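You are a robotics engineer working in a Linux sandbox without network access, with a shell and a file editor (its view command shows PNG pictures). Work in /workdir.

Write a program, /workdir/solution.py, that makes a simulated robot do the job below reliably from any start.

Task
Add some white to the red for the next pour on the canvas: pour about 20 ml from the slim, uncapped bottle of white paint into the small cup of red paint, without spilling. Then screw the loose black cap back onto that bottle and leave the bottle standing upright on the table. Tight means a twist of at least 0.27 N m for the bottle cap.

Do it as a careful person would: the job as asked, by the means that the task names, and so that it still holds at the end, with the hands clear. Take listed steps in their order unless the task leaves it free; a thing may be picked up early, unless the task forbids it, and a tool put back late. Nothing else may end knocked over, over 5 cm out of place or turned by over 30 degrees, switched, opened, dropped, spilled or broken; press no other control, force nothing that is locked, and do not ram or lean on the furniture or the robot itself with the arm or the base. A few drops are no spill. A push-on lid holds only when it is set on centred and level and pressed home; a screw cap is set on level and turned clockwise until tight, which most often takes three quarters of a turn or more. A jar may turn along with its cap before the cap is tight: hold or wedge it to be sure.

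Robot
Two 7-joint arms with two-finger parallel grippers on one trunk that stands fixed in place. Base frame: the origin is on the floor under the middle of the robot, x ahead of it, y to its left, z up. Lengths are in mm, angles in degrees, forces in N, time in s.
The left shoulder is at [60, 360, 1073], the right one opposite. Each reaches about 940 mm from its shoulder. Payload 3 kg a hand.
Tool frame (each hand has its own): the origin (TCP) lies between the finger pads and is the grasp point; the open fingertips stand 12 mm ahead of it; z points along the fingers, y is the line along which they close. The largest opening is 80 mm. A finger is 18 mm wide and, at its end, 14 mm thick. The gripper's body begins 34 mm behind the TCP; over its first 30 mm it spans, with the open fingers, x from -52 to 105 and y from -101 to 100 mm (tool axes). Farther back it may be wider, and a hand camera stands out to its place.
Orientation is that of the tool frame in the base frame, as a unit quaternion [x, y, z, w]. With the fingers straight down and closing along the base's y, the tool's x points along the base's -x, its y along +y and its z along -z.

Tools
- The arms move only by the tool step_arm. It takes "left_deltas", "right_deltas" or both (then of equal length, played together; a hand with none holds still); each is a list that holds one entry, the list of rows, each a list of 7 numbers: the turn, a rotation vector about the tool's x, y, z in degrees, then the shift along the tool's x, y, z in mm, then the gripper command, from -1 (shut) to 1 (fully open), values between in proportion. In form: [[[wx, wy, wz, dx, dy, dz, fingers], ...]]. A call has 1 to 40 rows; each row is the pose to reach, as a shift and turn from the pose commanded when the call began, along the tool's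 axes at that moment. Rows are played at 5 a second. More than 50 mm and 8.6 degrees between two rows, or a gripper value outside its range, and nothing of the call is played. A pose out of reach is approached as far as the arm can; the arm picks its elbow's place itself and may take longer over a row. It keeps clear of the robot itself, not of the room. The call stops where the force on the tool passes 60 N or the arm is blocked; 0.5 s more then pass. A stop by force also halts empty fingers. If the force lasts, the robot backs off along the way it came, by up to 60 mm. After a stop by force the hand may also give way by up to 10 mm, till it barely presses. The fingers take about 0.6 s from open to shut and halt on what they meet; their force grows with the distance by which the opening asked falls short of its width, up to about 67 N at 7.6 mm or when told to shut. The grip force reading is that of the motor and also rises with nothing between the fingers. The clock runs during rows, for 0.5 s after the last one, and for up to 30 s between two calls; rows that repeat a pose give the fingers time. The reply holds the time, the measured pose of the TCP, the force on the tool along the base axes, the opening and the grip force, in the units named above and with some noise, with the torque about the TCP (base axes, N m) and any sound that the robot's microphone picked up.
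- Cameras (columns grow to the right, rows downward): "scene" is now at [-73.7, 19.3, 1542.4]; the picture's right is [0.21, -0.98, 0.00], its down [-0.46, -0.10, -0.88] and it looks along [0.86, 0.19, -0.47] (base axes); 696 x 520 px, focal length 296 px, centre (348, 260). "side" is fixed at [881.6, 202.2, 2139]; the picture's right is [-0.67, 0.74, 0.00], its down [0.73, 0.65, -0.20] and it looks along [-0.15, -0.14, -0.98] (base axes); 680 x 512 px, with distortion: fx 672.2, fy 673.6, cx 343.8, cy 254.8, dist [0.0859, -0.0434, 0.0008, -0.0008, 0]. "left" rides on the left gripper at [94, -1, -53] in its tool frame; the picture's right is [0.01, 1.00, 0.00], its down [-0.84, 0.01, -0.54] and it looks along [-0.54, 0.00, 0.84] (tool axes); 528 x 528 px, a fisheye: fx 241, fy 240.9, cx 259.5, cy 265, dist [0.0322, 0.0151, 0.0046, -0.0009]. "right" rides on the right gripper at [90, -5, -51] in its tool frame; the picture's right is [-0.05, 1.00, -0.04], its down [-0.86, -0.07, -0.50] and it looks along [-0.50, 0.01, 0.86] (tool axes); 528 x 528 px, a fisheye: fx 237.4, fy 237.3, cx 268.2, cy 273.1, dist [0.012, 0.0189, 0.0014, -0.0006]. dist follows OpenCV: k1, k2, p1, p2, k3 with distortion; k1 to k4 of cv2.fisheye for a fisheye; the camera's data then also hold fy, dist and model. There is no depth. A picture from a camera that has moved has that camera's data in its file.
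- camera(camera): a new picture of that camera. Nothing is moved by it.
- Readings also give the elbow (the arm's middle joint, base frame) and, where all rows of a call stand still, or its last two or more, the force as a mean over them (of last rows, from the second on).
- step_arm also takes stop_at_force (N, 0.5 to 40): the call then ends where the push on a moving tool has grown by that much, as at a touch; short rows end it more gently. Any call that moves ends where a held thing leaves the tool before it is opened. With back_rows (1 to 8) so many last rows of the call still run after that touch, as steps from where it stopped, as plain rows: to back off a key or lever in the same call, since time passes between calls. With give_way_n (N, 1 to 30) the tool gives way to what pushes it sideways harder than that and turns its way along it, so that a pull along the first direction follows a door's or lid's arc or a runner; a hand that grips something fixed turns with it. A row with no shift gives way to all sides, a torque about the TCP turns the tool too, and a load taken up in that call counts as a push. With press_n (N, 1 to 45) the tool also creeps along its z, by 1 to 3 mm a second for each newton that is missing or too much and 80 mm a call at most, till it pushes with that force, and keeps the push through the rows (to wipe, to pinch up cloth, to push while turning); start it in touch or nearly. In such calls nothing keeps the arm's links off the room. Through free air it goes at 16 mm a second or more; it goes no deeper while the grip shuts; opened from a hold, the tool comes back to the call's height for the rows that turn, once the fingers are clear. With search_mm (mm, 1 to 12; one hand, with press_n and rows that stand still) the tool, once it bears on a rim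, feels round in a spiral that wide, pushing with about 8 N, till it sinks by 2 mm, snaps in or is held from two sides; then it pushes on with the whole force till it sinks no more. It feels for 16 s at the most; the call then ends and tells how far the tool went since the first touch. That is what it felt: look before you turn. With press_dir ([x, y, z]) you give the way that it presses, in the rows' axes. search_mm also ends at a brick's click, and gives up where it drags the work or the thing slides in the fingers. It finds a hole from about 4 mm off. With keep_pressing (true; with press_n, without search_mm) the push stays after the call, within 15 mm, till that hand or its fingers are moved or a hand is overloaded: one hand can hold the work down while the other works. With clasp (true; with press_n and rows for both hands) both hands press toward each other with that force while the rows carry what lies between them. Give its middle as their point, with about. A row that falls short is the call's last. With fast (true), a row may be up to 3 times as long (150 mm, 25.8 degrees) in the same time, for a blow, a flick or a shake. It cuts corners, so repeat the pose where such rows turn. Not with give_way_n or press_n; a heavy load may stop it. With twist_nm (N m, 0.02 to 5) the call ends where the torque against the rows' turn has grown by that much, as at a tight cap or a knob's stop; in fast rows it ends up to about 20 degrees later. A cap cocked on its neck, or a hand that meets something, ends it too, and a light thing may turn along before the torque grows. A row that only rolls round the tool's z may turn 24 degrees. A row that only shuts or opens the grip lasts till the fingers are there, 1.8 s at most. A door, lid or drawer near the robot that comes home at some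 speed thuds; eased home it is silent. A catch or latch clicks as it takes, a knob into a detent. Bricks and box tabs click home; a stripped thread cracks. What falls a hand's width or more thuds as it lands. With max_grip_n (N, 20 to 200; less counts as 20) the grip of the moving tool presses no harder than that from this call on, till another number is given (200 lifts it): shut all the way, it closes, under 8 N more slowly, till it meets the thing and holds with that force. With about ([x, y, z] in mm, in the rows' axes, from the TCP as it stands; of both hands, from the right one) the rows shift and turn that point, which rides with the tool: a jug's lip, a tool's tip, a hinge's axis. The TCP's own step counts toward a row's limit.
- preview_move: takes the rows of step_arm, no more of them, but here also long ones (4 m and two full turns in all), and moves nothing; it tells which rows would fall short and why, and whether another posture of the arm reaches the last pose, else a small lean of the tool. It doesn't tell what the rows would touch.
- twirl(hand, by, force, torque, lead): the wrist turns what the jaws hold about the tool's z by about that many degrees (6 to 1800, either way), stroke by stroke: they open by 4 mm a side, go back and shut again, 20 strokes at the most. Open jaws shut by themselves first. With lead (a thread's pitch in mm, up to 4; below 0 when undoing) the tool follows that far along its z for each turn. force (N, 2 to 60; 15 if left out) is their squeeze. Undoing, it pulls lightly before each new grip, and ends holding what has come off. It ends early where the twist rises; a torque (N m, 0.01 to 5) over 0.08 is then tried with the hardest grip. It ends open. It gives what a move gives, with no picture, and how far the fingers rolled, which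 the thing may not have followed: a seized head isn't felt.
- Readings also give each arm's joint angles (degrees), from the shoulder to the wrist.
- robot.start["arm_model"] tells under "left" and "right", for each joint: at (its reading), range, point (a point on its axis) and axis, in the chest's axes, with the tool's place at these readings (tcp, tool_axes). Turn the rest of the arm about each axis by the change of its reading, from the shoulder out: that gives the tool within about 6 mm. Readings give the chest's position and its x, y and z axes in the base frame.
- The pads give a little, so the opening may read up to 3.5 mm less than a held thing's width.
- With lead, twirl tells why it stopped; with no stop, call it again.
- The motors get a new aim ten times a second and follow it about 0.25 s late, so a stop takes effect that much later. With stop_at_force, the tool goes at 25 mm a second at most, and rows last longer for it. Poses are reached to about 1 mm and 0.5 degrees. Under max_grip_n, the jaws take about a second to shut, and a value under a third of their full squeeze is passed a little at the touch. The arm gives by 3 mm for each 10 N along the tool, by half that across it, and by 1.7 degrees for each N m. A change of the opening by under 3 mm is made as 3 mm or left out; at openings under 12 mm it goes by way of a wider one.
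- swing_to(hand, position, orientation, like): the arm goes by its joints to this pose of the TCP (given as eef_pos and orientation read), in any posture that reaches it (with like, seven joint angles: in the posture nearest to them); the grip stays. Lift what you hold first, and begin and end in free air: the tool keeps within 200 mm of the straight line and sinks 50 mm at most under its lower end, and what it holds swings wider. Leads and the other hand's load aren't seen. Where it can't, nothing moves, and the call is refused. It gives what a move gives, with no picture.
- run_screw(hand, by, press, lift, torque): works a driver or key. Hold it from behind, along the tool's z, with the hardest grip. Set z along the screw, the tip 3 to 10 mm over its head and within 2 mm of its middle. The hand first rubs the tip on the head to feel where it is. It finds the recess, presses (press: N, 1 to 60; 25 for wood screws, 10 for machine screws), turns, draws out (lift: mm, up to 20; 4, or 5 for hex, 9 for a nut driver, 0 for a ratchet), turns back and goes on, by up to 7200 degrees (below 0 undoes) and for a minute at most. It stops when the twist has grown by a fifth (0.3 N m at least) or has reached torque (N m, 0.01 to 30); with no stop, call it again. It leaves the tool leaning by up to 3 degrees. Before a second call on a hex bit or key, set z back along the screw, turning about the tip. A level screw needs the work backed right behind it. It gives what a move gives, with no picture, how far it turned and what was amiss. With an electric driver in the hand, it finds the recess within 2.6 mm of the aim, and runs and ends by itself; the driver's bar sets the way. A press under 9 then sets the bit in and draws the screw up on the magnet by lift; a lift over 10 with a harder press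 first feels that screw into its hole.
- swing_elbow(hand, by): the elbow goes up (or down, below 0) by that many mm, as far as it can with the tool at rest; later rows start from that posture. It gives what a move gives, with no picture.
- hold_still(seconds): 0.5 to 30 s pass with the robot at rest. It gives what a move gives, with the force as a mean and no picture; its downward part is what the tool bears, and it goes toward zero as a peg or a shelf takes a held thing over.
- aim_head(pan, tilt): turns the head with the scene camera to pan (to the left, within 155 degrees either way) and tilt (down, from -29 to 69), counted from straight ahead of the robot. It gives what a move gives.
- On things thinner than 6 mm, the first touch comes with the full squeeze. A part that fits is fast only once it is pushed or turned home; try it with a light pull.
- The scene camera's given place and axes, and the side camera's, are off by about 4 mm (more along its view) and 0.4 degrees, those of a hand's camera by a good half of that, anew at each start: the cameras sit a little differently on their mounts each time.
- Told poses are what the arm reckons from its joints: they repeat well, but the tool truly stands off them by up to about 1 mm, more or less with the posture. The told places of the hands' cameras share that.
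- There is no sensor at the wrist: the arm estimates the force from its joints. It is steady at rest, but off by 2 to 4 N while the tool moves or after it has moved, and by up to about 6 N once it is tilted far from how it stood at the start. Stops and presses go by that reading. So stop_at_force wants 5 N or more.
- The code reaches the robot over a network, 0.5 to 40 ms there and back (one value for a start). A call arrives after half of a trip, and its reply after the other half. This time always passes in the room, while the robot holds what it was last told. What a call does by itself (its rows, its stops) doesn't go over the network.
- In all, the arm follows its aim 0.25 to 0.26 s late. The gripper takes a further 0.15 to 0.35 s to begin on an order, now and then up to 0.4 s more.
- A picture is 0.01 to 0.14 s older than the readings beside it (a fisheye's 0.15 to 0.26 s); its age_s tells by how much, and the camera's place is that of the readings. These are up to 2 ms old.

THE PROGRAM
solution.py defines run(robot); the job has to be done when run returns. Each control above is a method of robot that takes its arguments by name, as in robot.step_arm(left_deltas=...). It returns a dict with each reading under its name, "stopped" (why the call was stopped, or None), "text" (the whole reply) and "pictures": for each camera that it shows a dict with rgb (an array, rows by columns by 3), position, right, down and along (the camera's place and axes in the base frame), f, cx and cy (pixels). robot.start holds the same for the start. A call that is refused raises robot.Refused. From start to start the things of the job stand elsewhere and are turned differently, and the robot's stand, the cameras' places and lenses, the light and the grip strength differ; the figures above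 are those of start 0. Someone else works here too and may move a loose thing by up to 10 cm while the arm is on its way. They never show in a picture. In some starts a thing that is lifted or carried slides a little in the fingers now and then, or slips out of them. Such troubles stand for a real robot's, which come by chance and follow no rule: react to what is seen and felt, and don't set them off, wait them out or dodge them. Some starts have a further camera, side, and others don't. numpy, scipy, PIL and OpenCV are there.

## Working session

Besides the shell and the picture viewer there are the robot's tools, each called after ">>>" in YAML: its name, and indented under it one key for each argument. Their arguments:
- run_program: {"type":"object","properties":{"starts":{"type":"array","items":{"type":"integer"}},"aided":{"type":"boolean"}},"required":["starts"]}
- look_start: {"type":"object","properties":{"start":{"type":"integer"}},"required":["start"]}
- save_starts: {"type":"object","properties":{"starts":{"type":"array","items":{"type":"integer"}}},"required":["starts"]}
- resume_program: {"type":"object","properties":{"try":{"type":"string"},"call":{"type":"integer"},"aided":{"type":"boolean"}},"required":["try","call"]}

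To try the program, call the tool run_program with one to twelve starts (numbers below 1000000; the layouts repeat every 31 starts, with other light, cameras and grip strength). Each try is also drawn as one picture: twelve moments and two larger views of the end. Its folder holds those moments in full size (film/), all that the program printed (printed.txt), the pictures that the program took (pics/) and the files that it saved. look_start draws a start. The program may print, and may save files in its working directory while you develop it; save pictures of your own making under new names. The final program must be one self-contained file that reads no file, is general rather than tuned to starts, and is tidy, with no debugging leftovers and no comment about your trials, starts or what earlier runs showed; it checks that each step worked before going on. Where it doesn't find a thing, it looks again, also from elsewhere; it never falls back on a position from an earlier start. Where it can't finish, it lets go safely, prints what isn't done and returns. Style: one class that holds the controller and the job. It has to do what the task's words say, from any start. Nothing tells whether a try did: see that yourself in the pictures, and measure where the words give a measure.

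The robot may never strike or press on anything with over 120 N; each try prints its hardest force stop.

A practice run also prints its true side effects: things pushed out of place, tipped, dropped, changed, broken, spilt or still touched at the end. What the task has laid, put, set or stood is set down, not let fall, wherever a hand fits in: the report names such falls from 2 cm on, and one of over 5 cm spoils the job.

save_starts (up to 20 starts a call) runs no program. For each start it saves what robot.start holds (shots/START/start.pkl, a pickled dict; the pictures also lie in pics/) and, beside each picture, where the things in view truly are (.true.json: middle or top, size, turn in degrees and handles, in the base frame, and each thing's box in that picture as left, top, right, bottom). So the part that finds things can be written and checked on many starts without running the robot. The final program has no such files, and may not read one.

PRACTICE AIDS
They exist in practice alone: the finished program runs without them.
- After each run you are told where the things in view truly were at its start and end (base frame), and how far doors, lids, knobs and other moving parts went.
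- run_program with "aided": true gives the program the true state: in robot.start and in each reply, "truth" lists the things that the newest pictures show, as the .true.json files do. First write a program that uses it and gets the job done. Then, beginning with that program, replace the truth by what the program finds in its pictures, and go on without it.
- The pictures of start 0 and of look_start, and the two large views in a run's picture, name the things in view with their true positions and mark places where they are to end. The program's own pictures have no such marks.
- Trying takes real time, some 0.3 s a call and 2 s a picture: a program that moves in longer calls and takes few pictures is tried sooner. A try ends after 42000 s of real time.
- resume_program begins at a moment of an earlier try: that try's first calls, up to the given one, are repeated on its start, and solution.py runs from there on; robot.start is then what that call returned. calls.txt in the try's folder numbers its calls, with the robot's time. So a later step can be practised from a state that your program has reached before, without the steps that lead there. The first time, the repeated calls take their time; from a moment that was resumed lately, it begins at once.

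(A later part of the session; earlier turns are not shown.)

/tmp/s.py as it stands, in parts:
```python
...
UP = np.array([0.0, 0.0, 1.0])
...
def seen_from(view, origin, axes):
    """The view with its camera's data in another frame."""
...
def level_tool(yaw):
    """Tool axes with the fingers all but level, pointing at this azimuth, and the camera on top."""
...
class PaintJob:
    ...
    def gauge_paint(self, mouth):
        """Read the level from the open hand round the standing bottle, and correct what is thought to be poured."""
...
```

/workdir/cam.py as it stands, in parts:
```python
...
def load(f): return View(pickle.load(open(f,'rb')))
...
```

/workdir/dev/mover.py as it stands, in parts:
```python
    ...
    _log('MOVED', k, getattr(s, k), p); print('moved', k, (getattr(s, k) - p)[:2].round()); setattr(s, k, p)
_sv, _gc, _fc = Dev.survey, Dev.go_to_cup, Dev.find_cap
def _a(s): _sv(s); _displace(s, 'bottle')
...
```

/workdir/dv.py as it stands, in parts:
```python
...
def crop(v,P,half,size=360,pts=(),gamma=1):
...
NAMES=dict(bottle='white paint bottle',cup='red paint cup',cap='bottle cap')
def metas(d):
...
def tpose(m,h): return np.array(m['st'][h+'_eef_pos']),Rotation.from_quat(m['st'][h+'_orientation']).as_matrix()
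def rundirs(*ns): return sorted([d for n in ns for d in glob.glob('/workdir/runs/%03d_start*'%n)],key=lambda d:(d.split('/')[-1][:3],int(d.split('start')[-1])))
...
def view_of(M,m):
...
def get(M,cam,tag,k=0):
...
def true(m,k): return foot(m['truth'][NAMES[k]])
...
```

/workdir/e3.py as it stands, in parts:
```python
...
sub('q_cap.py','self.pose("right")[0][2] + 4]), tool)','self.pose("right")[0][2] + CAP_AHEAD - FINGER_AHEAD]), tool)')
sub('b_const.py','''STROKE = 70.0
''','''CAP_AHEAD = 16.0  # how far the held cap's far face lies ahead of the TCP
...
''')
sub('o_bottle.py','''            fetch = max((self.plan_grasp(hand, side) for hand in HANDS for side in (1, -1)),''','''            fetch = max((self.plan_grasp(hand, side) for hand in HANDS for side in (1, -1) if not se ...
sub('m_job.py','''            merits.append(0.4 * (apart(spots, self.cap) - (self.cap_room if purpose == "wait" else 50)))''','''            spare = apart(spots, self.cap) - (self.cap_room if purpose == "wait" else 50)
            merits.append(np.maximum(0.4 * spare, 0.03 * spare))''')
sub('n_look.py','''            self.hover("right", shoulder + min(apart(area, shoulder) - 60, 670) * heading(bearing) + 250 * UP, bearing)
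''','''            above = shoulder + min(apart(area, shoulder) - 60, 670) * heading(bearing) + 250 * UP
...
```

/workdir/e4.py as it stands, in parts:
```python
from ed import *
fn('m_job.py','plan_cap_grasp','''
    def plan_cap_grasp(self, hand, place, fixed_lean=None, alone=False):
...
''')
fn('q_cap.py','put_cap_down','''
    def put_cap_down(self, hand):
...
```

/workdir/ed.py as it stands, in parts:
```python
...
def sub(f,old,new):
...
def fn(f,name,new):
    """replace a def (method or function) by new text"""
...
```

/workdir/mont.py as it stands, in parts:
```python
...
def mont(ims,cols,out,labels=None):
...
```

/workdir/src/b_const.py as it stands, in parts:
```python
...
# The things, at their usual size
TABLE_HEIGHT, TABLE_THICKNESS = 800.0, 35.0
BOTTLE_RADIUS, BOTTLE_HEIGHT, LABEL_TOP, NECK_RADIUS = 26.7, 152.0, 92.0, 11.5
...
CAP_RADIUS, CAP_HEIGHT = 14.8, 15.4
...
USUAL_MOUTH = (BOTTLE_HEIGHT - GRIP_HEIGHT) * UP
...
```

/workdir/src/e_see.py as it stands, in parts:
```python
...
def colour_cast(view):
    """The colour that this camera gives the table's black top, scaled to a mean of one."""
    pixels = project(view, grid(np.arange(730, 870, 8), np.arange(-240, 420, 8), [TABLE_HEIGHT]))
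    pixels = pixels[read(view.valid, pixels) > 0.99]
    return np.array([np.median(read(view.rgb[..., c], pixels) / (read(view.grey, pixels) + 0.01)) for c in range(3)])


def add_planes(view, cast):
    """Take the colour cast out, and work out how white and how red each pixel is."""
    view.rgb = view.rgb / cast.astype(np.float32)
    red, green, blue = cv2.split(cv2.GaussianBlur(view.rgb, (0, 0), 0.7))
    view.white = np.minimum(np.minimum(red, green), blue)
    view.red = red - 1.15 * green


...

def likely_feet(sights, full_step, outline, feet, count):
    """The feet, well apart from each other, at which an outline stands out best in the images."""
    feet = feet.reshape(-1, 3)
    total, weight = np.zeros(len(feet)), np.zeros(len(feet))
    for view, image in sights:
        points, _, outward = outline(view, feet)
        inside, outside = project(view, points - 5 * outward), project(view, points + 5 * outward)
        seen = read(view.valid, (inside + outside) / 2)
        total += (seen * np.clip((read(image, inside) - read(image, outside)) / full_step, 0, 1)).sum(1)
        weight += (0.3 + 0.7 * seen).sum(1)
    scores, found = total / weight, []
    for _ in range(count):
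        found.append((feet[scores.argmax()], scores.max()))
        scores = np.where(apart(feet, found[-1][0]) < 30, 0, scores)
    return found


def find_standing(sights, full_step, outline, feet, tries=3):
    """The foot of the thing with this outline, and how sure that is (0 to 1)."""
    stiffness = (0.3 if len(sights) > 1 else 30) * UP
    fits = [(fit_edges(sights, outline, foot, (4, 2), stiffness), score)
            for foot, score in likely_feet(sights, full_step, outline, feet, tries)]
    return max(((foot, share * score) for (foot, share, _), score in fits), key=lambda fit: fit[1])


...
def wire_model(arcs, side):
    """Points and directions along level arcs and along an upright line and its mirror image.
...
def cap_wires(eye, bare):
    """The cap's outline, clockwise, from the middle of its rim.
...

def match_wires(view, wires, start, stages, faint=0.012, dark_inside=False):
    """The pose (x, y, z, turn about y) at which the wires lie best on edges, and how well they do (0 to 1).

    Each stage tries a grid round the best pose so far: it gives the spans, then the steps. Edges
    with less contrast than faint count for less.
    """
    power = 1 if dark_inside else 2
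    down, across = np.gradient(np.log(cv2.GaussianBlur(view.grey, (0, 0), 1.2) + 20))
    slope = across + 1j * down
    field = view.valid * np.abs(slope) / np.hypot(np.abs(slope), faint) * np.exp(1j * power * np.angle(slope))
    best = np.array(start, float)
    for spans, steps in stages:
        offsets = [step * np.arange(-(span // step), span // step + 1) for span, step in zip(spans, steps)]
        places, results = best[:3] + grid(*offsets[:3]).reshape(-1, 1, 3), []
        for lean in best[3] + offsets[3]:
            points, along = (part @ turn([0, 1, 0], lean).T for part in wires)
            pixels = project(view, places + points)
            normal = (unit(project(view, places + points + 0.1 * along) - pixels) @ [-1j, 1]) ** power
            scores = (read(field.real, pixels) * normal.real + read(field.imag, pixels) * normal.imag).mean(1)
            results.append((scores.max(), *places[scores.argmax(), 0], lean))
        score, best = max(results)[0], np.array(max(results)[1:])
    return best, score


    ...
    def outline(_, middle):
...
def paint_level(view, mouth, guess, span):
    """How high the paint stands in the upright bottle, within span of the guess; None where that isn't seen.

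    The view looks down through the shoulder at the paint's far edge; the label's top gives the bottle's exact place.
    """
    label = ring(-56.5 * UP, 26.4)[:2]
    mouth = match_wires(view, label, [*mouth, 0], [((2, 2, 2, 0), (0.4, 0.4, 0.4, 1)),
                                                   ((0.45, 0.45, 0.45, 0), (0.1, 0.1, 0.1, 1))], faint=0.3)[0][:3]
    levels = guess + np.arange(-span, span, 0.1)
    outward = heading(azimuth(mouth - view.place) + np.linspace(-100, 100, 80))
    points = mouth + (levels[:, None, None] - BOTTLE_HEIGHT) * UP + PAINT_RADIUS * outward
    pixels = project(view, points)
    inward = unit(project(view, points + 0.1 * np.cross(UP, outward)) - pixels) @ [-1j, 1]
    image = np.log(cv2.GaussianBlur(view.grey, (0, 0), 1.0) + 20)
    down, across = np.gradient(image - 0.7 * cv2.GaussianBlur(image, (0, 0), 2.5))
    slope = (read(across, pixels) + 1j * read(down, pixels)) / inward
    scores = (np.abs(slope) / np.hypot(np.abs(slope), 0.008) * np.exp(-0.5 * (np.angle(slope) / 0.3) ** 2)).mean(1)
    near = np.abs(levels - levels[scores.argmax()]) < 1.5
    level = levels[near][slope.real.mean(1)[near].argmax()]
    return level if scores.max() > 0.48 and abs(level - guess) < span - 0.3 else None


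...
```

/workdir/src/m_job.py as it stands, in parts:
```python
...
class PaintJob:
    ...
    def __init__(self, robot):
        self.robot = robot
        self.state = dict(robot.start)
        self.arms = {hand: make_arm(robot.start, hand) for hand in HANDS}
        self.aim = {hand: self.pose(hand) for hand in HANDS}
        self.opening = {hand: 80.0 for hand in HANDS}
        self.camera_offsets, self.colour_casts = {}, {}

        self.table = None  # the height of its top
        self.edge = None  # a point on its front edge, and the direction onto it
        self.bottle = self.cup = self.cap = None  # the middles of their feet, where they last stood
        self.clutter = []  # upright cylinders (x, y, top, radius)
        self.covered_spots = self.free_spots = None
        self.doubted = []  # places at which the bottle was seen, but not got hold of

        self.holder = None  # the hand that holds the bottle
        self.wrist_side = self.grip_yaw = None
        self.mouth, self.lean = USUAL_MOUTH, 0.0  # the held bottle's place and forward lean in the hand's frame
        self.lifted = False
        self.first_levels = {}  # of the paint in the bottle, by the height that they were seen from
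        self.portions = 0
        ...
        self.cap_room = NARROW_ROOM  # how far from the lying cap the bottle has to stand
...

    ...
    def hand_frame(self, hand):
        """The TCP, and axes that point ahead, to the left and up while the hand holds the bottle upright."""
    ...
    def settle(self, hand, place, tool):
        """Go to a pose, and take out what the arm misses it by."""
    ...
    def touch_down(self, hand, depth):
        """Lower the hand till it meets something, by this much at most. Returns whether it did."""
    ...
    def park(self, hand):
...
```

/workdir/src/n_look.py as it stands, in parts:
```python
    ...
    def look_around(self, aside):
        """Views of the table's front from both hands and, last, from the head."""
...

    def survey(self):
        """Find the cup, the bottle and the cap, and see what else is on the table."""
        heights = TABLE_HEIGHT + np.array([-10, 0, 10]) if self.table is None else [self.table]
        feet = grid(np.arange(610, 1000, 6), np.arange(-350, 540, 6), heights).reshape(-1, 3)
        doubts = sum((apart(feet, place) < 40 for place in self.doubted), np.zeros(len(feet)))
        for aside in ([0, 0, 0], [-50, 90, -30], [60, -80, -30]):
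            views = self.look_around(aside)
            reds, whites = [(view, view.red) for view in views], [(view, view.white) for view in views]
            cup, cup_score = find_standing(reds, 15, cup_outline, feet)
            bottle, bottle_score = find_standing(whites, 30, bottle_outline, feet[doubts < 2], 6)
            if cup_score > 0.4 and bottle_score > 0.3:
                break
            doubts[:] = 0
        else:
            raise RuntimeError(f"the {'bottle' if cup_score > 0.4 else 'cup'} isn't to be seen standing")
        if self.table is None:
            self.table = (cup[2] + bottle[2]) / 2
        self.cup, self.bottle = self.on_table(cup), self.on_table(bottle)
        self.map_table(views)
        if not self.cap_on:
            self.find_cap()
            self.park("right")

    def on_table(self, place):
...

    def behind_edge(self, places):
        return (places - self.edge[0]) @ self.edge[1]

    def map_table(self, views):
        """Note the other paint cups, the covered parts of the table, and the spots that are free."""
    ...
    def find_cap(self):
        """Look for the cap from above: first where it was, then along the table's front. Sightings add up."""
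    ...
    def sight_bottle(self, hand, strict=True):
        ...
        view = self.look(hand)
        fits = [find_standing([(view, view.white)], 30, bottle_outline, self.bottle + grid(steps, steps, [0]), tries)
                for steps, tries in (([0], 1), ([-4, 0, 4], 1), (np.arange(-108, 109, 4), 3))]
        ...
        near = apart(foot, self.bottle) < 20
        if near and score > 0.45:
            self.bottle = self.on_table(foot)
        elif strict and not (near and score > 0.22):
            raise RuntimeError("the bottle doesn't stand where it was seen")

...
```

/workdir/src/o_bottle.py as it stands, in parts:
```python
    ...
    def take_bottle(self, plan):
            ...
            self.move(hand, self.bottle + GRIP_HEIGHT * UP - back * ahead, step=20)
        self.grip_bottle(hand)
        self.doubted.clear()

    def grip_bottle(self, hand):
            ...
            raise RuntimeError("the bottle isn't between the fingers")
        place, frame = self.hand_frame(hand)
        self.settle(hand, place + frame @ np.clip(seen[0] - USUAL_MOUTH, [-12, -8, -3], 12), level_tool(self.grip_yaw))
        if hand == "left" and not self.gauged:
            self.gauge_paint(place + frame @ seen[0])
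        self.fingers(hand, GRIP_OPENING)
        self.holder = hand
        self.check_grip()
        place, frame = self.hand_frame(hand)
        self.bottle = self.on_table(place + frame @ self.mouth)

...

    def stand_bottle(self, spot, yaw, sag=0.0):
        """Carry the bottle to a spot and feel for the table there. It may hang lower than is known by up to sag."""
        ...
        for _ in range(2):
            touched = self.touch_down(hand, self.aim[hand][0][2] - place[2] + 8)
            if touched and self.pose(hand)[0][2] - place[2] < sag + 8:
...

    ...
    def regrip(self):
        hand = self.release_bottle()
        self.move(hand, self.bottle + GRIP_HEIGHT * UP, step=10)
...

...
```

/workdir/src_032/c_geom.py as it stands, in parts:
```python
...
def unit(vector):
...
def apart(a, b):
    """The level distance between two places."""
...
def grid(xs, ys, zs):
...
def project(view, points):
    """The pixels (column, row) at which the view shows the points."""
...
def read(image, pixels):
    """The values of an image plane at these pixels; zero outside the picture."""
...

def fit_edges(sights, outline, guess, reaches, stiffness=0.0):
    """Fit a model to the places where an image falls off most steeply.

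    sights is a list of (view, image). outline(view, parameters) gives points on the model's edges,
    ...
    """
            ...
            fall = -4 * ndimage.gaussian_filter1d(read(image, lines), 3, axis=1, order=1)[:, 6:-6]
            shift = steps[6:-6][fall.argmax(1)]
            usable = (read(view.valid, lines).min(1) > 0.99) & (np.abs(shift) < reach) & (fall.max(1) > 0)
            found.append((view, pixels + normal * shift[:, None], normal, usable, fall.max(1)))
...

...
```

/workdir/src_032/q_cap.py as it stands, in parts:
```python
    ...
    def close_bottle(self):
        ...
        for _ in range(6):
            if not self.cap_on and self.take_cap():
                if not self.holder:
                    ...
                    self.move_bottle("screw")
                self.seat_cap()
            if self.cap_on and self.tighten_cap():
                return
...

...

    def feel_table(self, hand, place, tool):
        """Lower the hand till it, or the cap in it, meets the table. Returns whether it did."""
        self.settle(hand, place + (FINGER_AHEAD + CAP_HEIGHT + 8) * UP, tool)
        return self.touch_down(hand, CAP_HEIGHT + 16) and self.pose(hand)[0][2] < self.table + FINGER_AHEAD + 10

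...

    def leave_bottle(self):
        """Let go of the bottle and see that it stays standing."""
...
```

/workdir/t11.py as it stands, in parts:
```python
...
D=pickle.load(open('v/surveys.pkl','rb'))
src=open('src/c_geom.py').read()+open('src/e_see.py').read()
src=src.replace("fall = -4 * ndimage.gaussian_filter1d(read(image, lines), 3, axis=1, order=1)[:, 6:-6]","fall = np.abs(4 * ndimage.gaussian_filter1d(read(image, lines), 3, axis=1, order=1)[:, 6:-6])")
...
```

```bash
cd /workdir && cp -r src src_034 && python - <<'E'
from ed import *
sub('c_geom.py','''def fit_edges(sights, outline, guess, reaches, stiffness=0.0):
    """Fit a model to the places where an image falls off most steeply.
''','''def fit_edges(sights, outline, guess, reaches, stiffness=0.0, either_way=False):
    """Fit a model to the places where an image falls off (with either_way: or rises) most steeply.
''')
sub('c_geom.py','''            shift = steps[6:-6][fall.argmax(1)]
''','''            fall = np.abs(fall) if either_way else fall
            shift = steps[6:-6][fall.argmax(1)]
''')
sub('e_see.py','''    """Take the colour cast out, and work out how white and how red each pixel is."""''','''    """Take the colour cast out, and add planes that lie above zero where the picture is white and where it is red."""''')
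sub('e_see.py','''    view.white = np.minimum(np.minimum(red, green), blue)
''','''    white = np.minimum(np.minimum(red, green), blue)
    view.white = white - 0.35 * np.percentile(white, 99)
''')
fn('e_see.py','likely_feet','''
def likely_feet(sights, full_step, outline, feet, count, either_way=False):
    """The feet, well apart from each other, at which an outline stands out best in the images.

    With either_way it also counts where the thing stands before something that is brighter still.
    """
    feet = feet.reshape(-1, 3)
    total, weight = np.zeros(len(feet)), np.zeros(len(feet))
    for view, image in sights:
        points, _, outward = outline(view, feet)
        inner, outer = project(view, points - 5 * outward), project(view, points + 5 * outward)
        inside, outside, seen = read(image, inner), read(image, outer), read(view.valid, (inner + outer) / 2)
        step = np.maximum(inside - outside, np.minimum(outside - inside, inside) * either_way)
        total += (seen * np.clip(step / full_step, 0, 1)).sum(1)
        weight += (0.3 + 0.7 * seen).sum(1)
    scores, found = total / weight, []
    for _ in range(count):
        found.append((feet[scores.argmax()], scores.max()))
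        scores = np.where(apart(feet, found[-1][0]) < 30, 0, scores)
    return found


def alignment(sights, faint, outline, foot):
    """How well the edges in the images run along an outline (0 to 1)."""
    total = weight = 0
    for view, image in sights:
        points, along, _ = outline(view, foot)
        pixels = project(view, points)
        down, across = (read(part, pixels) for part in np.gradient(cv2.GaussianBlur(image, (0, 0), 0.7)))
        slope = (across + 1j * down) / edge_normals(view, points, along)
        seen = read(view.valid, pixels)
        total += (seen * np.abs(slope) / np.hypot(np.abs(slope), faint) * np.cos(2 * np.angle(slope))).sum()
        weight += (0.3 + 0.7 * seen).sum()
    return max(total / weight, 0)
''')
fn('e_see.py','find_standing','''
def find_standing(sights, full_step, outline, feet, tries, either_way=False):
    """The foot of the thing with this outline, and how sure that is (0 to 1). Feet of one height fix its height."""
    stiffness = (0.3 if np.ptp(feet[..., 2]) else 30) * UP
    fits = []
    for start, score in likely_feet(sights, full_step, outline, feet, tries, either_way):
        foot, share, _ = fit_edges(sights, outline, start, (4, 2), stiffness, either_way)
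        fits.append((foot, score * share * alignment(sights, full_step / 15, outline, foot)))
    return max(fits, key=lambda fit: fit[1])


def find_cup(views, feet):
    return find_standing([(view, view.red) for view in views], 15, cup_outline, feet, 3)


def find_bottle(views, feet, tries):
    return find_standing([(view, view.white) for view in views], 30, bottle_outline, feet, tries, either_way=True)
''')
sub('c_geom.py','''def fit_edges(''','''def edge_normals(view, points, along):
    """As complex numbers, the unit normals in the picture of edges that run along these directions."""
    return unit(project(view, points + 0.1 * along) - project(view, points)) @ [-1j, 1]


def fit_edges(''')
sub('e_see.py','''    inward = unit(project(view, points + 0.1 * np.cross(UP, outward)) - pixels) @ [-1j, 1]
''','''    inward = edge_normals(view, points, np.cross(UP, outward))
''')
E
cat > t12.py <<'E'
from dv import *
import multiprocessing as mp,sys
S={}
for d in rundirs(*range(12,60)):
    try: M=metas(d)
    except Exception as e: continue
    if len(M)>=4 and [m['cam'] for m in M[:4]]==['left','right','right','scene'] and NAMES['bottle'] in M[3]['truth']: S[int(d.split('start')[-1])]=d
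def one(s):
    M=metas(S[s]); out=[]
    for k in range(0,12,4):
        if [m['cam'] for m in M[k:k+4]]!=['left','right','right','scene']: continue
        V=[view_of(M,m) for m in M[k:k+4]]; b,c=true(M[3],'bottle'),true(M[3],'cup')
        feet=grid(np.arange(610,1000,6),np.arange(-350,540,6),800+np.array([-10,0,10])).reshape(-1,3)
        cup,cs=find_cup(V,feet); cf=find_cup(V,feet[apart(feet,c)>70])[1]
        feet=grid(np.arange(610,1000,4),np.arange(-350,540,4),[cup[2]]).reshape(-1,3)
        bo,bs=find_bottle(V,feet,6); bf=find_bottle(V,feet[apart(feet,b)>25],6)[1]
        out.append([s,k,*(cup-c),cs,cf,*(bo-b)[:2],bs,bf])
    return out
R=np.array(sum(mp.Pool(2).map(one,list(S)),[]))
print('s k cupxyz cs cf botxy bs bf'); print(R.std(0),R.min(0),R.max(0),sep='\n')
print(R[np.argsort(R[:,5])[:3]]); print(R[np.argsort(R[:,9])[:5]])
E
time python t12.py
```

```text
s k cupxyz cs cf botxy bs bf
[230.36   2.8    1.53   1.19   1.5    0.12   0.02   1.26   1.18   0.13   0.03]
[ 0.    0.   -1.99 -2.35 -3.24  0.11  0.   -1.9  -2.73  0.29  0.03]
[528.     8.     6.29   5.89   4.46   0.9    0.12   4.4    2.68   0.84   0.19]
[[  7.     4.     1.08  -2.35   1.73   0.11   0.02   1.77   1.     0.43   0.19]
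 [513.     0.     0.09  -1.3    0.81   0.31   0.12   0.52  -0.18   0.65   0.08]
 [  7.     0.     4.48  -0.37  -1.76   0.32   0.02   3.34  -1.14   0.6    0.12]]
[[513.     4.    -0.65  -1.34   0.5    0.5    0.05   0.13  -0.51   0.29   0.08]
 [527.     4.     0.03   0.     0.35   0.61   0.02  -0.14   0.09   0.29   0.06]
 [522.     0.     0.94   1.21   1.37   0.59   0.     1.51   2.03   0.33   0.07]
 [527.     8.    -0.41  -0.98  -1.15   0.58   0.02  -0.35   0.02   0.35   0.05]
 [522.     8.     0.82   1.17   0.98   0.54   0.01   1.24   1.93   0.35   0.07]]
real	2m50.147s
user	5m1.475s
sys	0m15.224s
```

```bash
cd /workdir && cat > t13.py <<'E'
from dv import *
import multiprocessing as mp,sys
def one(d):
    M=metas(d); out=[]; o2=[]; s=int(d.split('start')[-1])
    for k in range(4,len(M)-4):
        if [m['cam'] for m in M[k:k+4]]!=['left','right','right','scene'] or not (M[k]['job'].get('poured') or '027' in d) or '034_' in d or '031_' in d or '03' not in d[-13:-8]: continue
        V=[view_of(M,m) for m in M[k:k+4]]; c=true(M[k+3],'cup')
        feet=grid(np.arange(610,1000,6),np.arange(-350,540,6),[c[2]]).reshape(-1,3)
        cup,cs=find_cup(V,feet); out.append([s,k,*(cup-c)[:2],cs])
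    for k,m in enumerate(M):
        if m['tag']!='sight_bottle' or 'file' not in m: continue
        v=view_of(M,m); b=true(m,'bottle'); g=m['job']['bottle']
        F=[find_bottle([v],g+grid(st,st,[0]),n) for st,n in (([0],1),([-4,0,4],1),(np.arange(-108,109,4),3))]
        st=np.arange(-108,109,4); feet=(g+grid(st,st,[0])).reshape(-1,3)
        ff=find_bottle([v],feet[apart(feet,b)>20],3)[1]
        f,sc=max(F,key=lambda f:f[1])
        o2.append([s,k,tpose(m,m['cam'])[0][2]-b[2],apart(g,b),apart(f,b),sc,ff])
    return out,o2
R=mp.Pool(2).map(one,rundirs(29,32,33,34))
A=np.array(sum([r[0] for r in R],[])); B=np.array(sum([r[1] for r in R],[])); pickle.dump(B,open('v/B.pkl','wb'))
print(A); print(len(B)); print(B[np.argsort(B[:,5])[:8]]); print(B[np.argsort(-B[:,4])[:6]]); print(B[np.argsort(-B[:,6])[:4]])
E
time python t13.py
```

```text
[[368.    51.     1.25  -0.35   0.55]
 [506.    39.     0.08   0.65   0.57]
 [508.    69.     0.82  -1.36   0.54]
 [508.    83.     1.48  -0.33   0.53]
 [510.    59.     1.77   1.08   0.53]
 [518.    57.     1.23   3.76   0.62]]
264
[[ 31.     9.    56.5    2.27   1.71   0.27   0.03]
 [  7.    58.    58.7    0.     3.01   0.3    0.17]
 [512.     9.    58.9    2.38   1.48   0.35   0.07]
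 [399.     9.    59.4    1.56   1.83   0.38   0.03]
 [ 31.     8.    56.5    1.94   2.24   0.39   0.16]
 [ 31.    22.    56.2    2.38   2.34   0.39   0.19]
 [516.     9.    57.6    0.66   0.54   0.42   0.29]
 [ 31.   187.    56.6    3.04   2.95   0.43   0.13]]
[[ 45.   127.    58.2   45.72  46.94   0.59   0.59]
 [ 45.   128.    58.2   46.94  46.26   0.52   0.46]
 [ 45.   126.   187.8   48.26  45.72   0.69   0.64]
 [ 45.   172.    58.3   44.03  45.61   0.54   0.54]
 [ 45.   173.    59.    44.98  45.03   0.53   0.22]
 [ 45.    71.    58.4   43.05  44.57   0.52   0.52]]
[[ 45.    70.   188.4   46.01  43.05   0.71   0.71]
 [ 45.   171.   188.2   47.    44.03   0.69   0.69]
 [ 45.   126.   187.8   48.26  45.72   0.69   0.64]
 [ 45.   127.    58.2   45.72  46.94   0.59   0.59]]
real	0m31.737s
user	0m57.175s
sys	0m1.925s
```

```bash
cd /workdir && python - <<'E'
from dv import *
B=pickle.load(open('v/B.pkl','rb')); B=B[B[:,0]!=45]
print(B[np.argsort(-B[:,4])[:5]]); print(B[np.argsort(-B[:,6])[:6]]); print(B[(B[:,3]>15)])
E
```

```text
[[399.    49.    60.6    2.83  13.07   0.64   0.3 ]
 [510.     9.    59.3    3.05   3.35   0.76   0.16]
 [  7.    16.    56.7    2.73   3.31   0.5    0.31]
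 [ 31.    98.   187.4    2.21   3.25   0.54   0.19]
 [ 31.    99.    56.7    3.25   3.08   0.5    0.21]]
[[508.     7.   189.9    2.09   0.97   0.72   0.54]
 [520.     7.   187.9   59.09   1.81   0.76   0.49]
 [507.     7.   189.5    1.77   1.92   0.89   0.47]
 [514.     7.   191.1    2.35   1.78   0.82   0.45]
 [337.     7.   189.4    2.65   2.05   0.64   0.42]
 [503.     9.    60.4    1.29   1.47   0.6    0.42]]
[[519.     7.   189.3   56.47   1.     0.8    0.09]
 [520.     7.   187.9   59.09   1.81   0.76   0.49]
 [521.     7.   188.6   82.46   0.79   0.9    0.22]
 [522.     7.   189.8   52.15   0.92   0.72   0.19]
 [523.     7.   195.9   45.91   2.61   0.58   0.35]
 [524.     7.   188.8   64.58   1.61   0.68   0.14]
 [525.     7.   188.3   79.79   2.32   0.74   0.08]
 [526.     7.   190.7   93.57   0.76   0.79   0.29]
 [528.     7.   190.2   53.48   1.3    0.73   0.25]]
```

```bash
cd /workdir && python - <<'E'
from ed import *
fn('n_look.py','survey','''
    def survey(self):
        """Find the cup, the bottle and the cap, and see what else is on the table."""
        def feet(step, heights):
            return grid(np.arange(610, 1000, step), np.arange(-350, 540, step), heights).reshape(-1, 3)

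        doubts = sum((apart(feet(4, [0]), place) < 40 for place in self.doubted), np.zeros(len(feet(4, [0]))))
        for aside in ([0, 0, 0], [-50, 90, -30], [60, -80, -30]):
            views = self.look_around(aside)
            cup, cup_score = find_cup(views, feet(6, [self.table] if self.table else TABLE_HEIGHTS))
            bottle, bottle_score = find_bottle(views, feet(4, [cup[2]])[doubts < 2], 6)
            if min(cup_score, bottle_score) > 0.21:
                break
            doubts[:] = 0
        else:
            raise RuntimeError(f"the {'bottle' if cup_score > 0.21 else 'cup'} isn't to be seen standing")
        self.table = self.table or cup[2]
        self.cup, self.bottle = self.on_table(cup), self.on_table(bottle)
        self.map_table(views)
        if not self.cap_on:
            self.find_cap()
            self.park("right")
''')
sub('n_look.py','''        doubts = sum((apart(feet(4, [0]), place) < 40 for place in self.doubted), np.zeros(len(feet(4, [0]))))
''','''        spots = feet(4, [0])
        doubts = sum((apart(spots, place) < 40 for place in self.doubted), np.zeros(len(spots)))
''')
sub('n_look.py','feet(4, [cup[2]])[doubts < 2]','spots[doubts < 2] + cup[2] * UP')
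sub('n_look.py','''    def behind_edge(''','''    def correct_table(self, height):
        self.table = height
        for places in (self.bottle, self.cup, self.cap, self.free_spots):
            if places is not None:
                places[..., 2] = height

    def behind_edge(''')
sub('n_look.py','''find_standing([(view, view.white)], 30, bottle_outline, self.bottle + grid(steps, steps, [0]), tries)''','''find_bottle([view], self.bottle + grid(steps, steps, [0]), tries)''')
sub('n_look.py','near and score > 0.45','near and score > 0.35')
sub('n_look.py','near and score > 0.22','near and score > 0.15')
sub('b_const.py','TABLE_HEIGHT, TABLE_THICKNESS = 800.0, 35.0','TABLE_HEIGHTS, TABLE_THICKNESS = (790.0, 800.0, 810.0), 35.0  # its top is looked for round these heights')
sub('e_see.py','[TABLE_HEIGHT]','[np.mean(TABLE_HEIGHTS)]')
sub('o_bottle.py','''        place, frame = self.hand_frame(hand)
        self.settle(hand, place + frame @ np.clip(seen[0] - USUAL_MOUTH, [-12, -8, -3], 12), level_tool(self.grip_yaw))
        if hand == "left" and not self.gauged:
            self.gauge_paint(place + frame @ seen[0])
''','''        place, frame = self.hand_frame(hand)
        mouth = place + frame @ seen[0]
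        self.table_readings.append(mouth[2] - BOTTLE_HEIGHT)
        self.correct_table(np.median(self.table_readings))
        self.settle(hand, place + frame @ np.clip(seen[0] - USUAL_MOUTH, [-12, -8, -5], 12), level_tool(self.grip_yaw))
        if hand == "left" and not self.gauged:
            self.gauge_paint(mouth)
''')
sub('m_job.py','''        self.table = None  # the height of its top
''','''        self.table, self.table_readings = None, []  # the height of its top, and what close looks have told of it
''')
sub('o_bottle.py','self.aim[hand][0][2] - place[2] + 8)','self.aim[hand][0][2] - place[2] + 12)')
sub('q_cap.py','self.touch_down(hand, CAP_HEIGHT + 16)','self.touch_down(hand, CAP_HEIGHT + 20)')
E
grep -n "TABLE_HEIGHT\b" src/*.py dev/*.py; grep -h "row . *.* hand): the force" runs/03[234]*/log.txt | sed 's/.*stopped in row \([0-9]*\) (\([a-z]*\).*/\2 \1/' | sort | uniq -c | sort -k2,2 -k3n | awk '{printf "%s%s:%s ", substr($2,1,1),$3,$1}'
```

```text
l10:1 l11:3 l12:2 l13:1 l14:22 l15:43 l16:23 l22:1 l28:2 l29:1 l40:1 r4:1 r5:3 r6:11 r9:1 r11:16 r12:7 r13:4 r14:15 r15:22 r16:4 
```

```bash
cd /workdir && sed -i 's/place\[2\] + 12)/place[2] + 15)/' src/o_bottle.py && sed -i 's/CAP_HEIGHT + 20)/CAP_HEIGHT + 23)/' src/q_cap.py && cat > audit.py <<'E'
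from dv import *
import re,sys,collections
A=collections.defaultdict(list)
for d in rundirs(*map(int,sys.argv[1:])):
    s=d.split('/')[-1].replace('_start','/')[1:]; L=open(d+'/log.txt').read().split('\n'); ctx=''; mouth=None; best=0; tw=0
    for i,l in enumerate(L):
        if m:=re.search(r'> (\w+)',l):
            if m[1] in('seat_cap','tighten_cap','take_cap','find_cap','leave_bottle','gauge_paint','grip_bottle','go_to_cup','stand_bottle','release_bottle'): ctx=m[1]
            if m[1]=='tighten_cap': tw=0
            if m[1]=='touch_down': A['_'].append(0)
        if ' twirl ' in l: tw+=1
        if m:=re.search(r'= match_wires \(\[(\S+) (\S+) (\S+) (\S+)\] (\S+)\)',l):
            w=[float(x) for x in m.groups()]
            if w[0]<300 and 'see_cap' not in L[i+1] and 'see_cap' not in L[i+2]:
                if w[4]>best: best=w[4]; cand=w
                if 'match_wires' not in L[i+1]:
                    A['mouth '+('tipped' if ctx=='go_to_cup' else 'up')].append((best,s)); best=0
                    if cand[4]>.45: mouth=cand
        if m:=re.search(r'= see_cap (.*)',l):
            A['see_cap '+ctx].append((w[4],s))
            if ctx=='tighten_cap': A['depth'].append((mouth[2]-w[2],s)); A['strokes'].append((tw,s))
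        if m:=re.search(r'= find_disc \(.*\] (\S+) (\w+)\)',l): A['disc '+m[2]+(' near' if 'feel_table' in L[i+1] else '')].append((float(m[1]),s))
        if m:=re.search(r'= (find_rim|camera_offset) (.)',l): A[m[1]].append((float(m[2]!='N'),s))
        if m:=re.search(r'= find_standing .*\] (\S+)\)',l): A['standing'].append((float(m[1]),s))
        if m:=re.search(r'stopped in row (\d+) \((\w+) hand\): the force',l): A['row '+ctx].append((int(m[1]),s))
        if m:=re.search(r'> take_bottle .*merit=(\S+) ',l): A['grasp'].append((float(m[1]),s))
        if m:=re.search(r'> let_flow .*merit=(\S+)}',l): A['pour'].append((float(m[1]),s))
del A['_']
for k,v in sorted(A.items()):
    v.sort(); print(k,len(v),'med %.2f max %.2f |'%(v[len(v)//2][0],v[-1][0]),' '.join('%.2f(%s)'%x for x in v[:7 if k[:5] in('mouth',) else 4]))
E
python audit.py 31 32 33 34
```

```text
camera_offset 74 med 1.00 max 1.00 | 1.00(31/34) 1.00(31/34) 1.00(31/42) 1.00(31/42)
depth 35 med 13.00 max 13.80 | 12.00(33/515) 12.50(32/503) 12.50(33/511) 12.50(34/519)
disc False 131 med 0.64 max 0.72 | -0.00(34/523) -0.00(34/526) -0.00(34/528) 0.44(34/519)
disc False near 58 med 0.61 max 0.72 | 0.33(31/42) 0.36(32/11) 0.39(34/521) 0.40(33/507)
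disc True 7 med -0.00 max 0.51 | -0.00(34/519) -0.00(34/521) -0.00(34/522) -0.00(34/525)
disc True near 3 med 0.56 max 0.58 | 0.48(31/34) 0.56(31/42) 0.58(31/51)
find_rim 126 med 1.00 max 1.00 | 0.00(34/521) 1.00(32/11) 1.00(32/11) 1.00(32/11)
grasp 65 med 25.00 max 25.00 | 10.31(32/337) 10.44(32/368) 10.47(32/337) 10.73(32/337)
mouth tipped 171 med 0.64 max 0.75 | 0.49(32/399) 0.49(33/508) 0.49(33/513) 0.50(32/368) 0.51(33/508) 0.51(33/508) 0.51(33/509)
mouth up 471 med 0.66 max 0.82 | 0.32(34/526) 0.33(34/526) 0.34(33/508) 0.34(33/508) 0.35(32/368) 0.35(32/506) 0.35(34/526)
pour 36 med 25.00 max 25.00 | 23.32(32/7) 24.08(32/503) 25.00(32/11) 25.00(32/337)
row find_cap 66 med 15.00 max 16.00 | 9.00(33/508) 11.00(32/500) 11.00(34/525) 12.00(31/34)
row release_bottle 3 med 14.00 max 15.00 | 13.00(31/34) 14.00(31/51) 15.00(31/42)
row seat_cap 35 med 11.00 max 12.00 | 4.00(32/506) 5.00(32/368) 5.00(33/511) 5.00(34/524)
row stand_bottle 104 med 15.00 max 40.00 | 10.00(32/504) 11.00(34/521) 11.00(34/523) 11.00(34/523)
see_cap release_bottle 35 med 0.77 max 0.87 | 0.66(34/524) 0.67(34/526) 0.70(33/513) 0.71(32/399)
see_cap seat_cap 70 med 0.58 max 0.91 | 0.48(34/524) 0.48(34/524) 0.50(32/368) 0.51(32/7)
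see_cap tighten_cap 35 med 0.76 max 0.90 | 0.58(34/524) 0.63(34/526) 0.67(32/503) 0.70(32/399)
standing 794 med 0.64 max 0.96 | 0.00(32/505) 0.00(32/505) 0.00(33/508) 0.00(34/520)
strokes 35 med 4.00 max 9.00 | 4.00(31/42) 4.00(31/51) 4.00(32/368) 4.00(32/399)
```

```bash
cd /workdir && for d in runs/03[1234]_*; do n=$(grep -c " twirl " $d/log.txt); [ $n -gt 4 ] && echo -n "${d#runs/} $n; "; done; echo; python - <<'E'
import glob,re
for f in sorted(glob.glob('runs/03[1234]_*/log.txt')):
    L=open(f).read()
    if '> seat_cap' not in L: continue
    S=L[L.rindex('> seat_cap'):L.rindex('> tighten_cap')]
    c=re.findall(r'= see_cap (.*)',S); r=re.findall(r'step_arm \[.(.*?).\] (\[.*?\]) (\[.*?\])',S)
    if len(r)>1 or 'None' in c: print(f[7:17],c,r[0][0][15:17],r[0][1],r[0][2],r[-1][0][:60],r[-1][1])
E
```

```text
031_start34 5; 032_start11 5; 032_start337 9; 032_start501 5; 032_start502 5; 032_start504 5; 032_start505 9; 032_start506 5; 033_start514 5; 033_start515 9; 033_start516 6; 034_start524 5; 034_start525 9; 034_start526 5; 034_start528 5; 
1_start34/ ['[1.8 0.2 97.5]', '[1.5 0.2 97.5]'] 7  [771.5 -45.1 962.6] [0.3 -0.4 1.7] the right tool went since the first touch: [2.4, 1.6, -9.3]' [773.7 -43.5 953.2]
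1_start51/ ['[-4.2 -1.3 95.8]', '[1.8 0.7 98.2]'] 6  [787.3 -89.3 971.4] [-0.4 1.5 1.0] the right tool went since the first touch: [-1.3, -1.1, -9.8 [785.9 -90.3 961.5]
2_start337 ['[1.5 2.2 96.3]', '[1.0 0.7 96.0]'] 6  [740.0 -90.6 964.8] [0.5 -0.1 1.5] the right tool went since the first touch: [0.2, 2.6, -9.1]' [740.0 -87.7 955.5]
2_start368 ['[-0.8 -0.3 97.2]', '[6.5 2.0 97.7]'] 5  [740.2 -90.0 964.6] [-0.4 0.5 0.5] the right tool went since the first touch: [1.9, -0.2, -9.1] [742.3 -90.0 955.6]
2_start399 ['[-0.5 -1.8 96.1]', '[-3.2 -1.2 94.6]'] 6  [742.0 -88.1 964.7] [-0.2 -0.7 1.6] the right tool went since the first touch: [1.0, 1.6, -9.4]' [743.1 -86.2 955.1]
2_start500 ['[-1.2 3.0 98.5]', '[-5.5 -1.6 96.5]'] 6  [780.0 -88.4 972.8] [-1.2 1.2 0.1] the right tool went since the first touch: [-1.4, -2.7, -9.3 [778.8 -91.3 963.5]
2_start506 ['[1.5 1.8 96.2]', '[-7.2 -3.0 96.2]'] 4  [725.5 18.0 964.0] [1.4 -0.5 -0.9] the right tool went since the first touch: [2.3, -1.5, -9.4] [727.7 16.6 954.6]
2_start7/l ['[2.5 -0.8 98.8]', '[-1.2 -1.6 97.5]'] 6  [755.0 -14.0 962.7] [-1.0 0.0 0.7] the right tool went since the first touch: [0.5, -0.4, -9.3] [755.7 -14.3 953.4]
3_start507 ['[-2.0 -1.6 97.0]', '[-5.5 -1.9 97.3]'] 6  [739.0 -12.1 964.3] [-0.3 2.3 1.5] the right tool went since the first touch: [-1.2, -1.9, -9.6 [737.9 -14.0 954.8]
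3_start511 ['[-2.5 -0.2 94.8]', '[4.0 0.8 97.3]'] 5  [716.1 -18.5 968.9] [-1.2 0.3 0.6] the right tool went since the first touch: [1.9, 2.6, -9.3]' [718.2 -15.3 959.7]
3_start513 ['[0.2 -0.5 98.2]', '[0.5 -0.5 97.7]'] 6  [722.1 14.7 964.2] [-2.4 0.4 2.4] the right tool went since the first touch: [1.9, -0.9, -9.3] [724.2 14.4 955.0]
3_start515 ['[-3.2 0.4 96.3]', '[2.5 3.2 96.6]'] 6  [709.9 -2.3 972.9] [-1.0 -0.1 0.6] the right tool went since the first touch: [2.9, 1.5, -9.3]' [712.7 -0.4 963.7]
4_start519 ['[-2.8 -2.2 95.8]', '[-5.2 0.5 96.3]'] 6  [740.9 17.0 971.9] [-2.3 0.1 3.1] the right tool went since the first touch: [-2.0, 0.4, -9.3] [738.9 17.2 962.5]
4_start520 ['[-8.0 -4.3 98.8]', '[3.0 3.7 98.5]'] 6  [741.3 -0.4 968.1] [1.9 -1.3 0.7] the right tool went since the first touch: [0.8, 2.8, -9.2]' [742.1 2.6 959.1]
4_start524 ['None', 'None'] 5  [783.7 -90.8 968.5] [-0.6 -0.9 -0.4] the right tool went since the first touch: [3.2, -0.4, -9.2] [787.0 -91.4 959.5]
4_start525 ['[-3.0 -0.4 96.5]', '[-1.0 -0.4 96.2]'] 6  [785.9 -89.6 965.2] [0.0 1.5 0.6] the right tool went since the first touch: [3.8, -2.2, 0.6] [789.5 -91.6 956.7]
4_start528 ['[-4.2 -1.2 97.3]', '[-3.5 -0.4 96.3]'] 6  [727.3 0.7 977.4] [-0.4 -1.3 -0.7] the right tool went since the first touch: [-4.2, 0.6, -9.3] [723.3 1.3 968.3]
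```

```bash
cd /workdir && grep " twirl " runs/034_start525/log.txt | cut -c1-330 | sed -n '3,5p;9p'; for s in 032_start337 032_start505 033_start515 033_start516; do grep " twirl " runs/$s/log.txt | sed -n '5p' | cut -c1-260; done; cat > t14.py <<'E'
from dv import *
ims=[];lab=[]
for s in '34/520 34/524 32/506 32/500 33/515 34/528 33/513 34/525'.split():
    M=metas('runs/%03d_start%s'%(int(s.split('/')[0]),s.split('/')[1]))
    m=[m for m in M if m['tag']=='seat_cap'][0]
    v=view_of(M,m); p,t=tpose(m,'left'); fr=t@level_tool(0).T; mo=p+fr@m['job']['mouth']
    ims.append(crop(v,mo+6*UP,150,400,gamma=0.7)[::-1,::-1].copy()); lab.append(s)
mont(ims,4,'v/a.png',lab)
E
python t14.py
```

```text
228 310.8      twirl ['fingers rolled: 70.0', 'strokes: 2'] [788.8 -91.1 955.3] [-0.7 0.2 2.0] 47.00
230 321.2      twirl ['fingers rolled: 70.0', 'strokes: 2'] [789.9 -91.0 954.5] [0.1 1.7 0.6] 45.90
232 333.0      twirl ['fingers rolled: 70.0', 'strokes: 2'] [789.2 -90.0 954.8] [-0.4 0.5 -0.2] 47.00
240 386.4      twirl ['fingers rolled: 2.0', 'strokes: 2', 'stopped: the twist at the wrist rose to the torque asked for'] [789.1 -90.7 953.5] [0.0 1.1 -0.5] 46.80
274 366.6      twirl ['fingers rolled: 70.0', 'strokes: 2'] [741.0 -88.9 952.6] [0.9 0.3 0.4] 46.00
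165 221.1      twirl ['fingers rolled: 70.0', 'strokes: 2'] [712.4 16.1 961.8] [0.6 0.2 -0.5] 46.80
225 288.4      twirl ['fingers rolled: 70.0', 'strokes: 2'] [712.1 -0.1 961.2] [-0.3 -0.4 0.3] 46.10
281 363.0      twirl ['fingers rolled: 70.0', 'strokes: 2'] [785.6 -91.4 963.6] [0.8 0.7 0.8] 46.90
```

View /workdir/v/a.png

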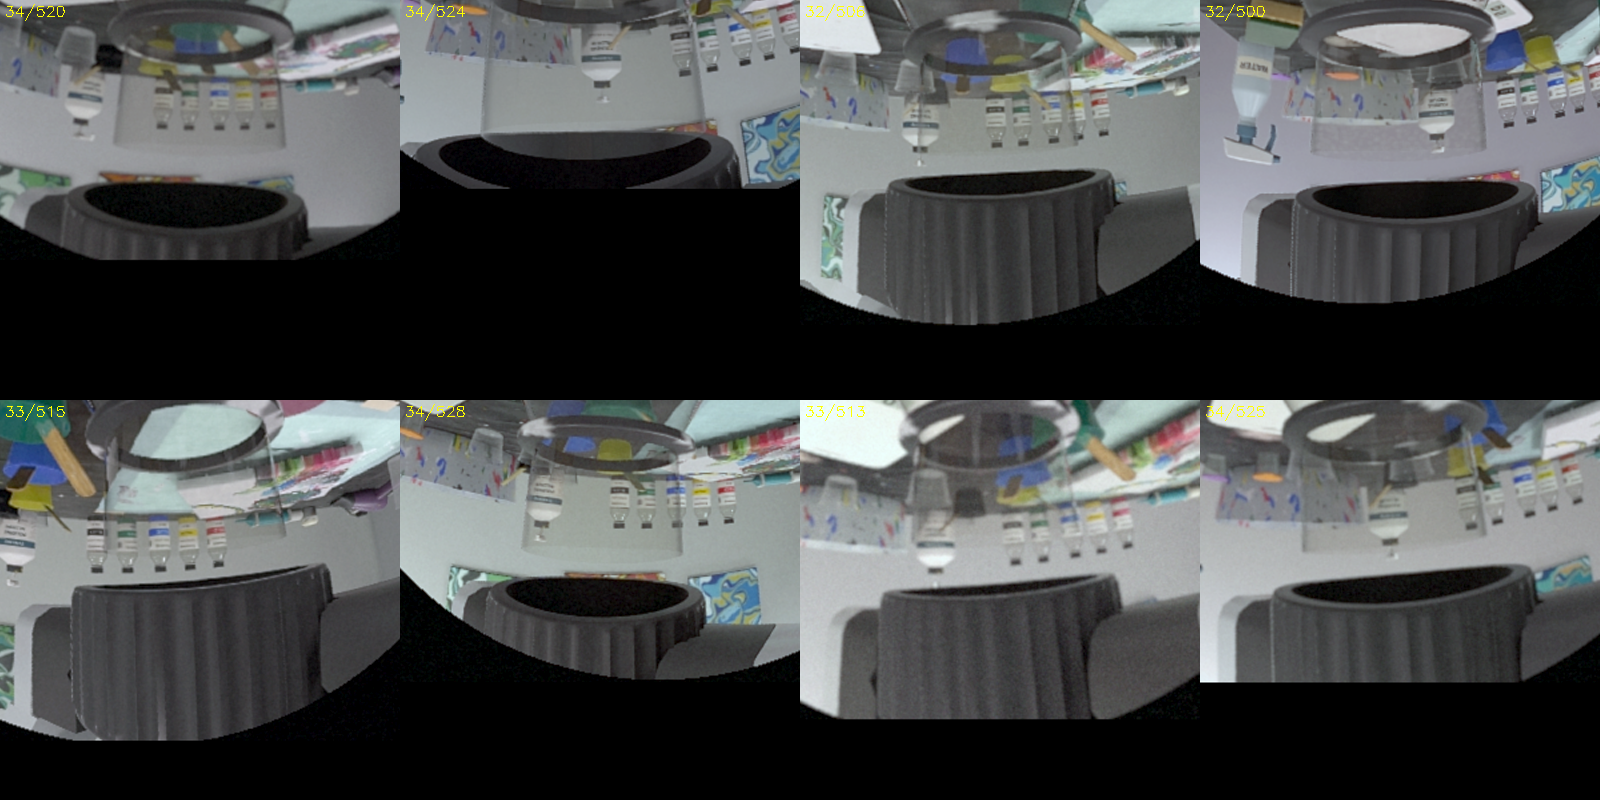

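```bash
cd /workdir && cat > t15.py <<'E'
from dv import *
import re
D=[]
for d in rundirs(25,29,30,31,32,33,34):
    L=open(d+'/log.txt').read()
    if L.count('> seat_cap')!=1 or '> tighten_cap' not in L: continue
    S=L[L.rindex('> seat_cap'):L.index('> tighten_cap')]
    r=[np.array(x.split(),float) for x in re.findall(r'step_arm \[.*?.\] \[(.*?)\] \[',S)]
    M=metas(d); N=[m for m in M if m['tag']=='seat_cap']
    if len(N)<2 or not r: continue
    for m in N:
        p,t=tpose(m,'left'); fr=t@level_tool(0).T; v=seen_from(view_of(M,m),p,fr); v.rgb=v.white=v.red=None
        D.append(dict(run=m['run'],v=v,mouth=m['job']['mouth'],off=fr.T@(tpose(m,'right')[0]-r[-1]),end=fr.T@(r[0]-r[-1]),searched=len(r)>1,tcp=fr.T@(tpose(m,'right')[0]-p)))
pickle.dump(D,open('v/seat.pkl','wb'))
a=np.array([d['off'] for d in D[::2]]); b=np.array([d['end'] for d in D[::2]]); print(len(a),'first',a.mean(0),a.std(0),np.sort(np.hypot(*a.T[:2]))[-8:],'\nend',b.mean(0),b.std(0),np.sort(np.hypot(*b.T[:2]))[-8:])
E
python t15.py
```

```text
46 first [-1.25 -0.48 13.72] [1.54 1.62 1.35] [3.51 3.54 3.54 3.91 3.96 4.37 4.98 6.8 ] 
end [-0.39 -0.22  4.84] [1.68 1.17 4.64] [3.35 3.38 3.43 3.82 4.02 4.05 4.12 4.23]
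```

```bash
cd /workdir && cat > t16.py <<'E'
from dv import *
import multiprocessing as mp
D=pickle.load(open('v/seat.pkl','rb'))
def wires1(eye):
    rim=(245,115) if eye>0 else (-95,95)
    arcs=[(14.4,0,*rim,20)]+([(12.3,0,-180,165,16)] if eye<-2.5 else [])
    return wire_model(arcs,(-4.6,14.3,1,3.3,8))
def wires2(eye):
    rim=(245,115) if eye>0 else (-95,95)
    return wire_model([(14.4,0,*rim,20)],(-4.6,14.3,1,3.3,8))
def see(d,var):
    v=d['v']; rim=d['mouth']+6*UP
    if var in(2,3):
        v=SimpleNamespace(**vars(v)); cap=np.median(read(v.grey,project(v,rim+[-14,0,0]+grid([0],np.arange(-6,7),[1,2,3,4]))))
        v.grey=np.maximum(v.grey,1.1*cap)
    S=([((6,6,7,0),(1.5,.5,.5,1))],[((1.5,.5,1,0),(.25,.25,.25,1))])
    if var>=3: S=([((6,6,4,0),(1,.4,.4,1))],S[1])
    for st in S:
        eye=v.place[2]-rim[2]
        w=cap_wires(eye,3.3) if var==0 else wires1(eye) if var in(1,4) else wires2(eye)
        pose,sc=match_wires(v,w,[*rim,0],st,faint=0.06,dark_inside=True); rim=pose[:3]
    return [*(rim-d['mouth']-d['off'])[:2],*(rim-d['tcp']),sc]
for var in range(5):
    R=np.array(mp.Pool(2).starmap(see,[(d,var) for d in D])); dd=R[::2,2:5]-R[1::2,2:5]
    print(var,'mean',R.mean(0),'sd',R.std(0),'pair',dd.std(0),'worst',np.sort(np.hypot(R[:,0],R[:,1]))[-4:],'sc',np.sort(R[:,5])[:4])
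    print('   ',[(D[i]['run'][1:],R[i,[0,1,4,5]].round(1).tolist()) for i in np.argsort(-np.hypot(R[:,0],R[:,1]))[:4]])
E
time python t16.py
```

```text
0 mean [  0.19   0.23  -0.79  -0.33 -18.7    0.58] sd [2.93 1.16 2.74 1.21 0.99 0.07] pair [3.34 1.24 0.42] worst [6.46 7.04 7.28 7.28] sc [0.48 0.48 0.49 0.5 ]
    [('29/34', [7.3, 0.5, -18.9, 0.5]), ('29/34', [7.3, 0.5, -18.9, 0.5]), ('29/60', [-7.0, 0.1, -20.6, 0.6]), ('34/528', [-6.4, 1.0, -17.9, 0.6])]
1 mean [  0.67   0.32  -0.31  -0.23 -18.76   0.86] sd [1.62 1.17 1.79 0.86 1.02 0.06] pair [1.88 0.66 0.28] worst [4.99 5.15 5.9  7.58] sc [0.65 0.72 0.74 0.74]
    [('33/515', [7.1, -2.5, -18.2, 0.8]), ('32/368', [5.9, 0.4, -17.5, 0.7]), ('34/520', [4.4, 2.6, -17.2, 0.8]), ('30/31', [4.9, 1.1, -18.4, 0.8])]
2 mean [  0.55   0.38  -0.43  -0.18 -18.71   0.85] sd [2.5  1.08 2.19 0.99 1.03 0.05] pair [2.27 0.76 0.33] worst [5.96 6.26 6.46 7.04] sc [0.73 0.73 0.74 0.77]
    [('29/60', [-7.0, 0.1, -20.6, 0.8]), ('34/528', [-6.4, 1.0, -17.9, 0.8]), ('30/60', [-6.3, 0.4, -21.2, 0.9]), ('33/515', [5.6, 2.0, -18.2, 0.8])]
3 mean [  0.33   0.39  -0.65  -0.17 -18.65   0.84] sd [2.58 1.42 2.36 1.23 0.94 0.09] pair [1.92 1.53 0.77] worst [7.04 8.22 8.47 9.97] sc [0.47 0.51 0.55 0.61]
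    [('30/60', [-0.1, 10.0, -16.8, 0.5]), ('34/524', [8.5, -0.0, -18.7, 0.6]), ('34/524', [8.2, -0.0, -18.8, 0.6]), ('29/60', [-7.0, 0.1, -20.6, 0.8])]
4 mean [  0.95   0.56  -0.03   0.01 -18.62   0.84] sd [1.92 1.48 2.01 1.2  0.89 0.11] pair [1.15 1.42 0.78] worst [8.22 8.47 8.95 9.97] sc [0.36 0.44 0.47 0.55]
    [('30/60', [-0.1, 10.0, -18.0, 0.4]), ('32/368', [8.9, 1.2, -17.3, 0.7]), ('34/524', [8.5, -0.0, -18.7, 0.6]), ('34/524', [8.2, -0.0, -18.8, 0.6])]
real	0m21.319s
user	0m37.826s
sys	0m2.589s
```

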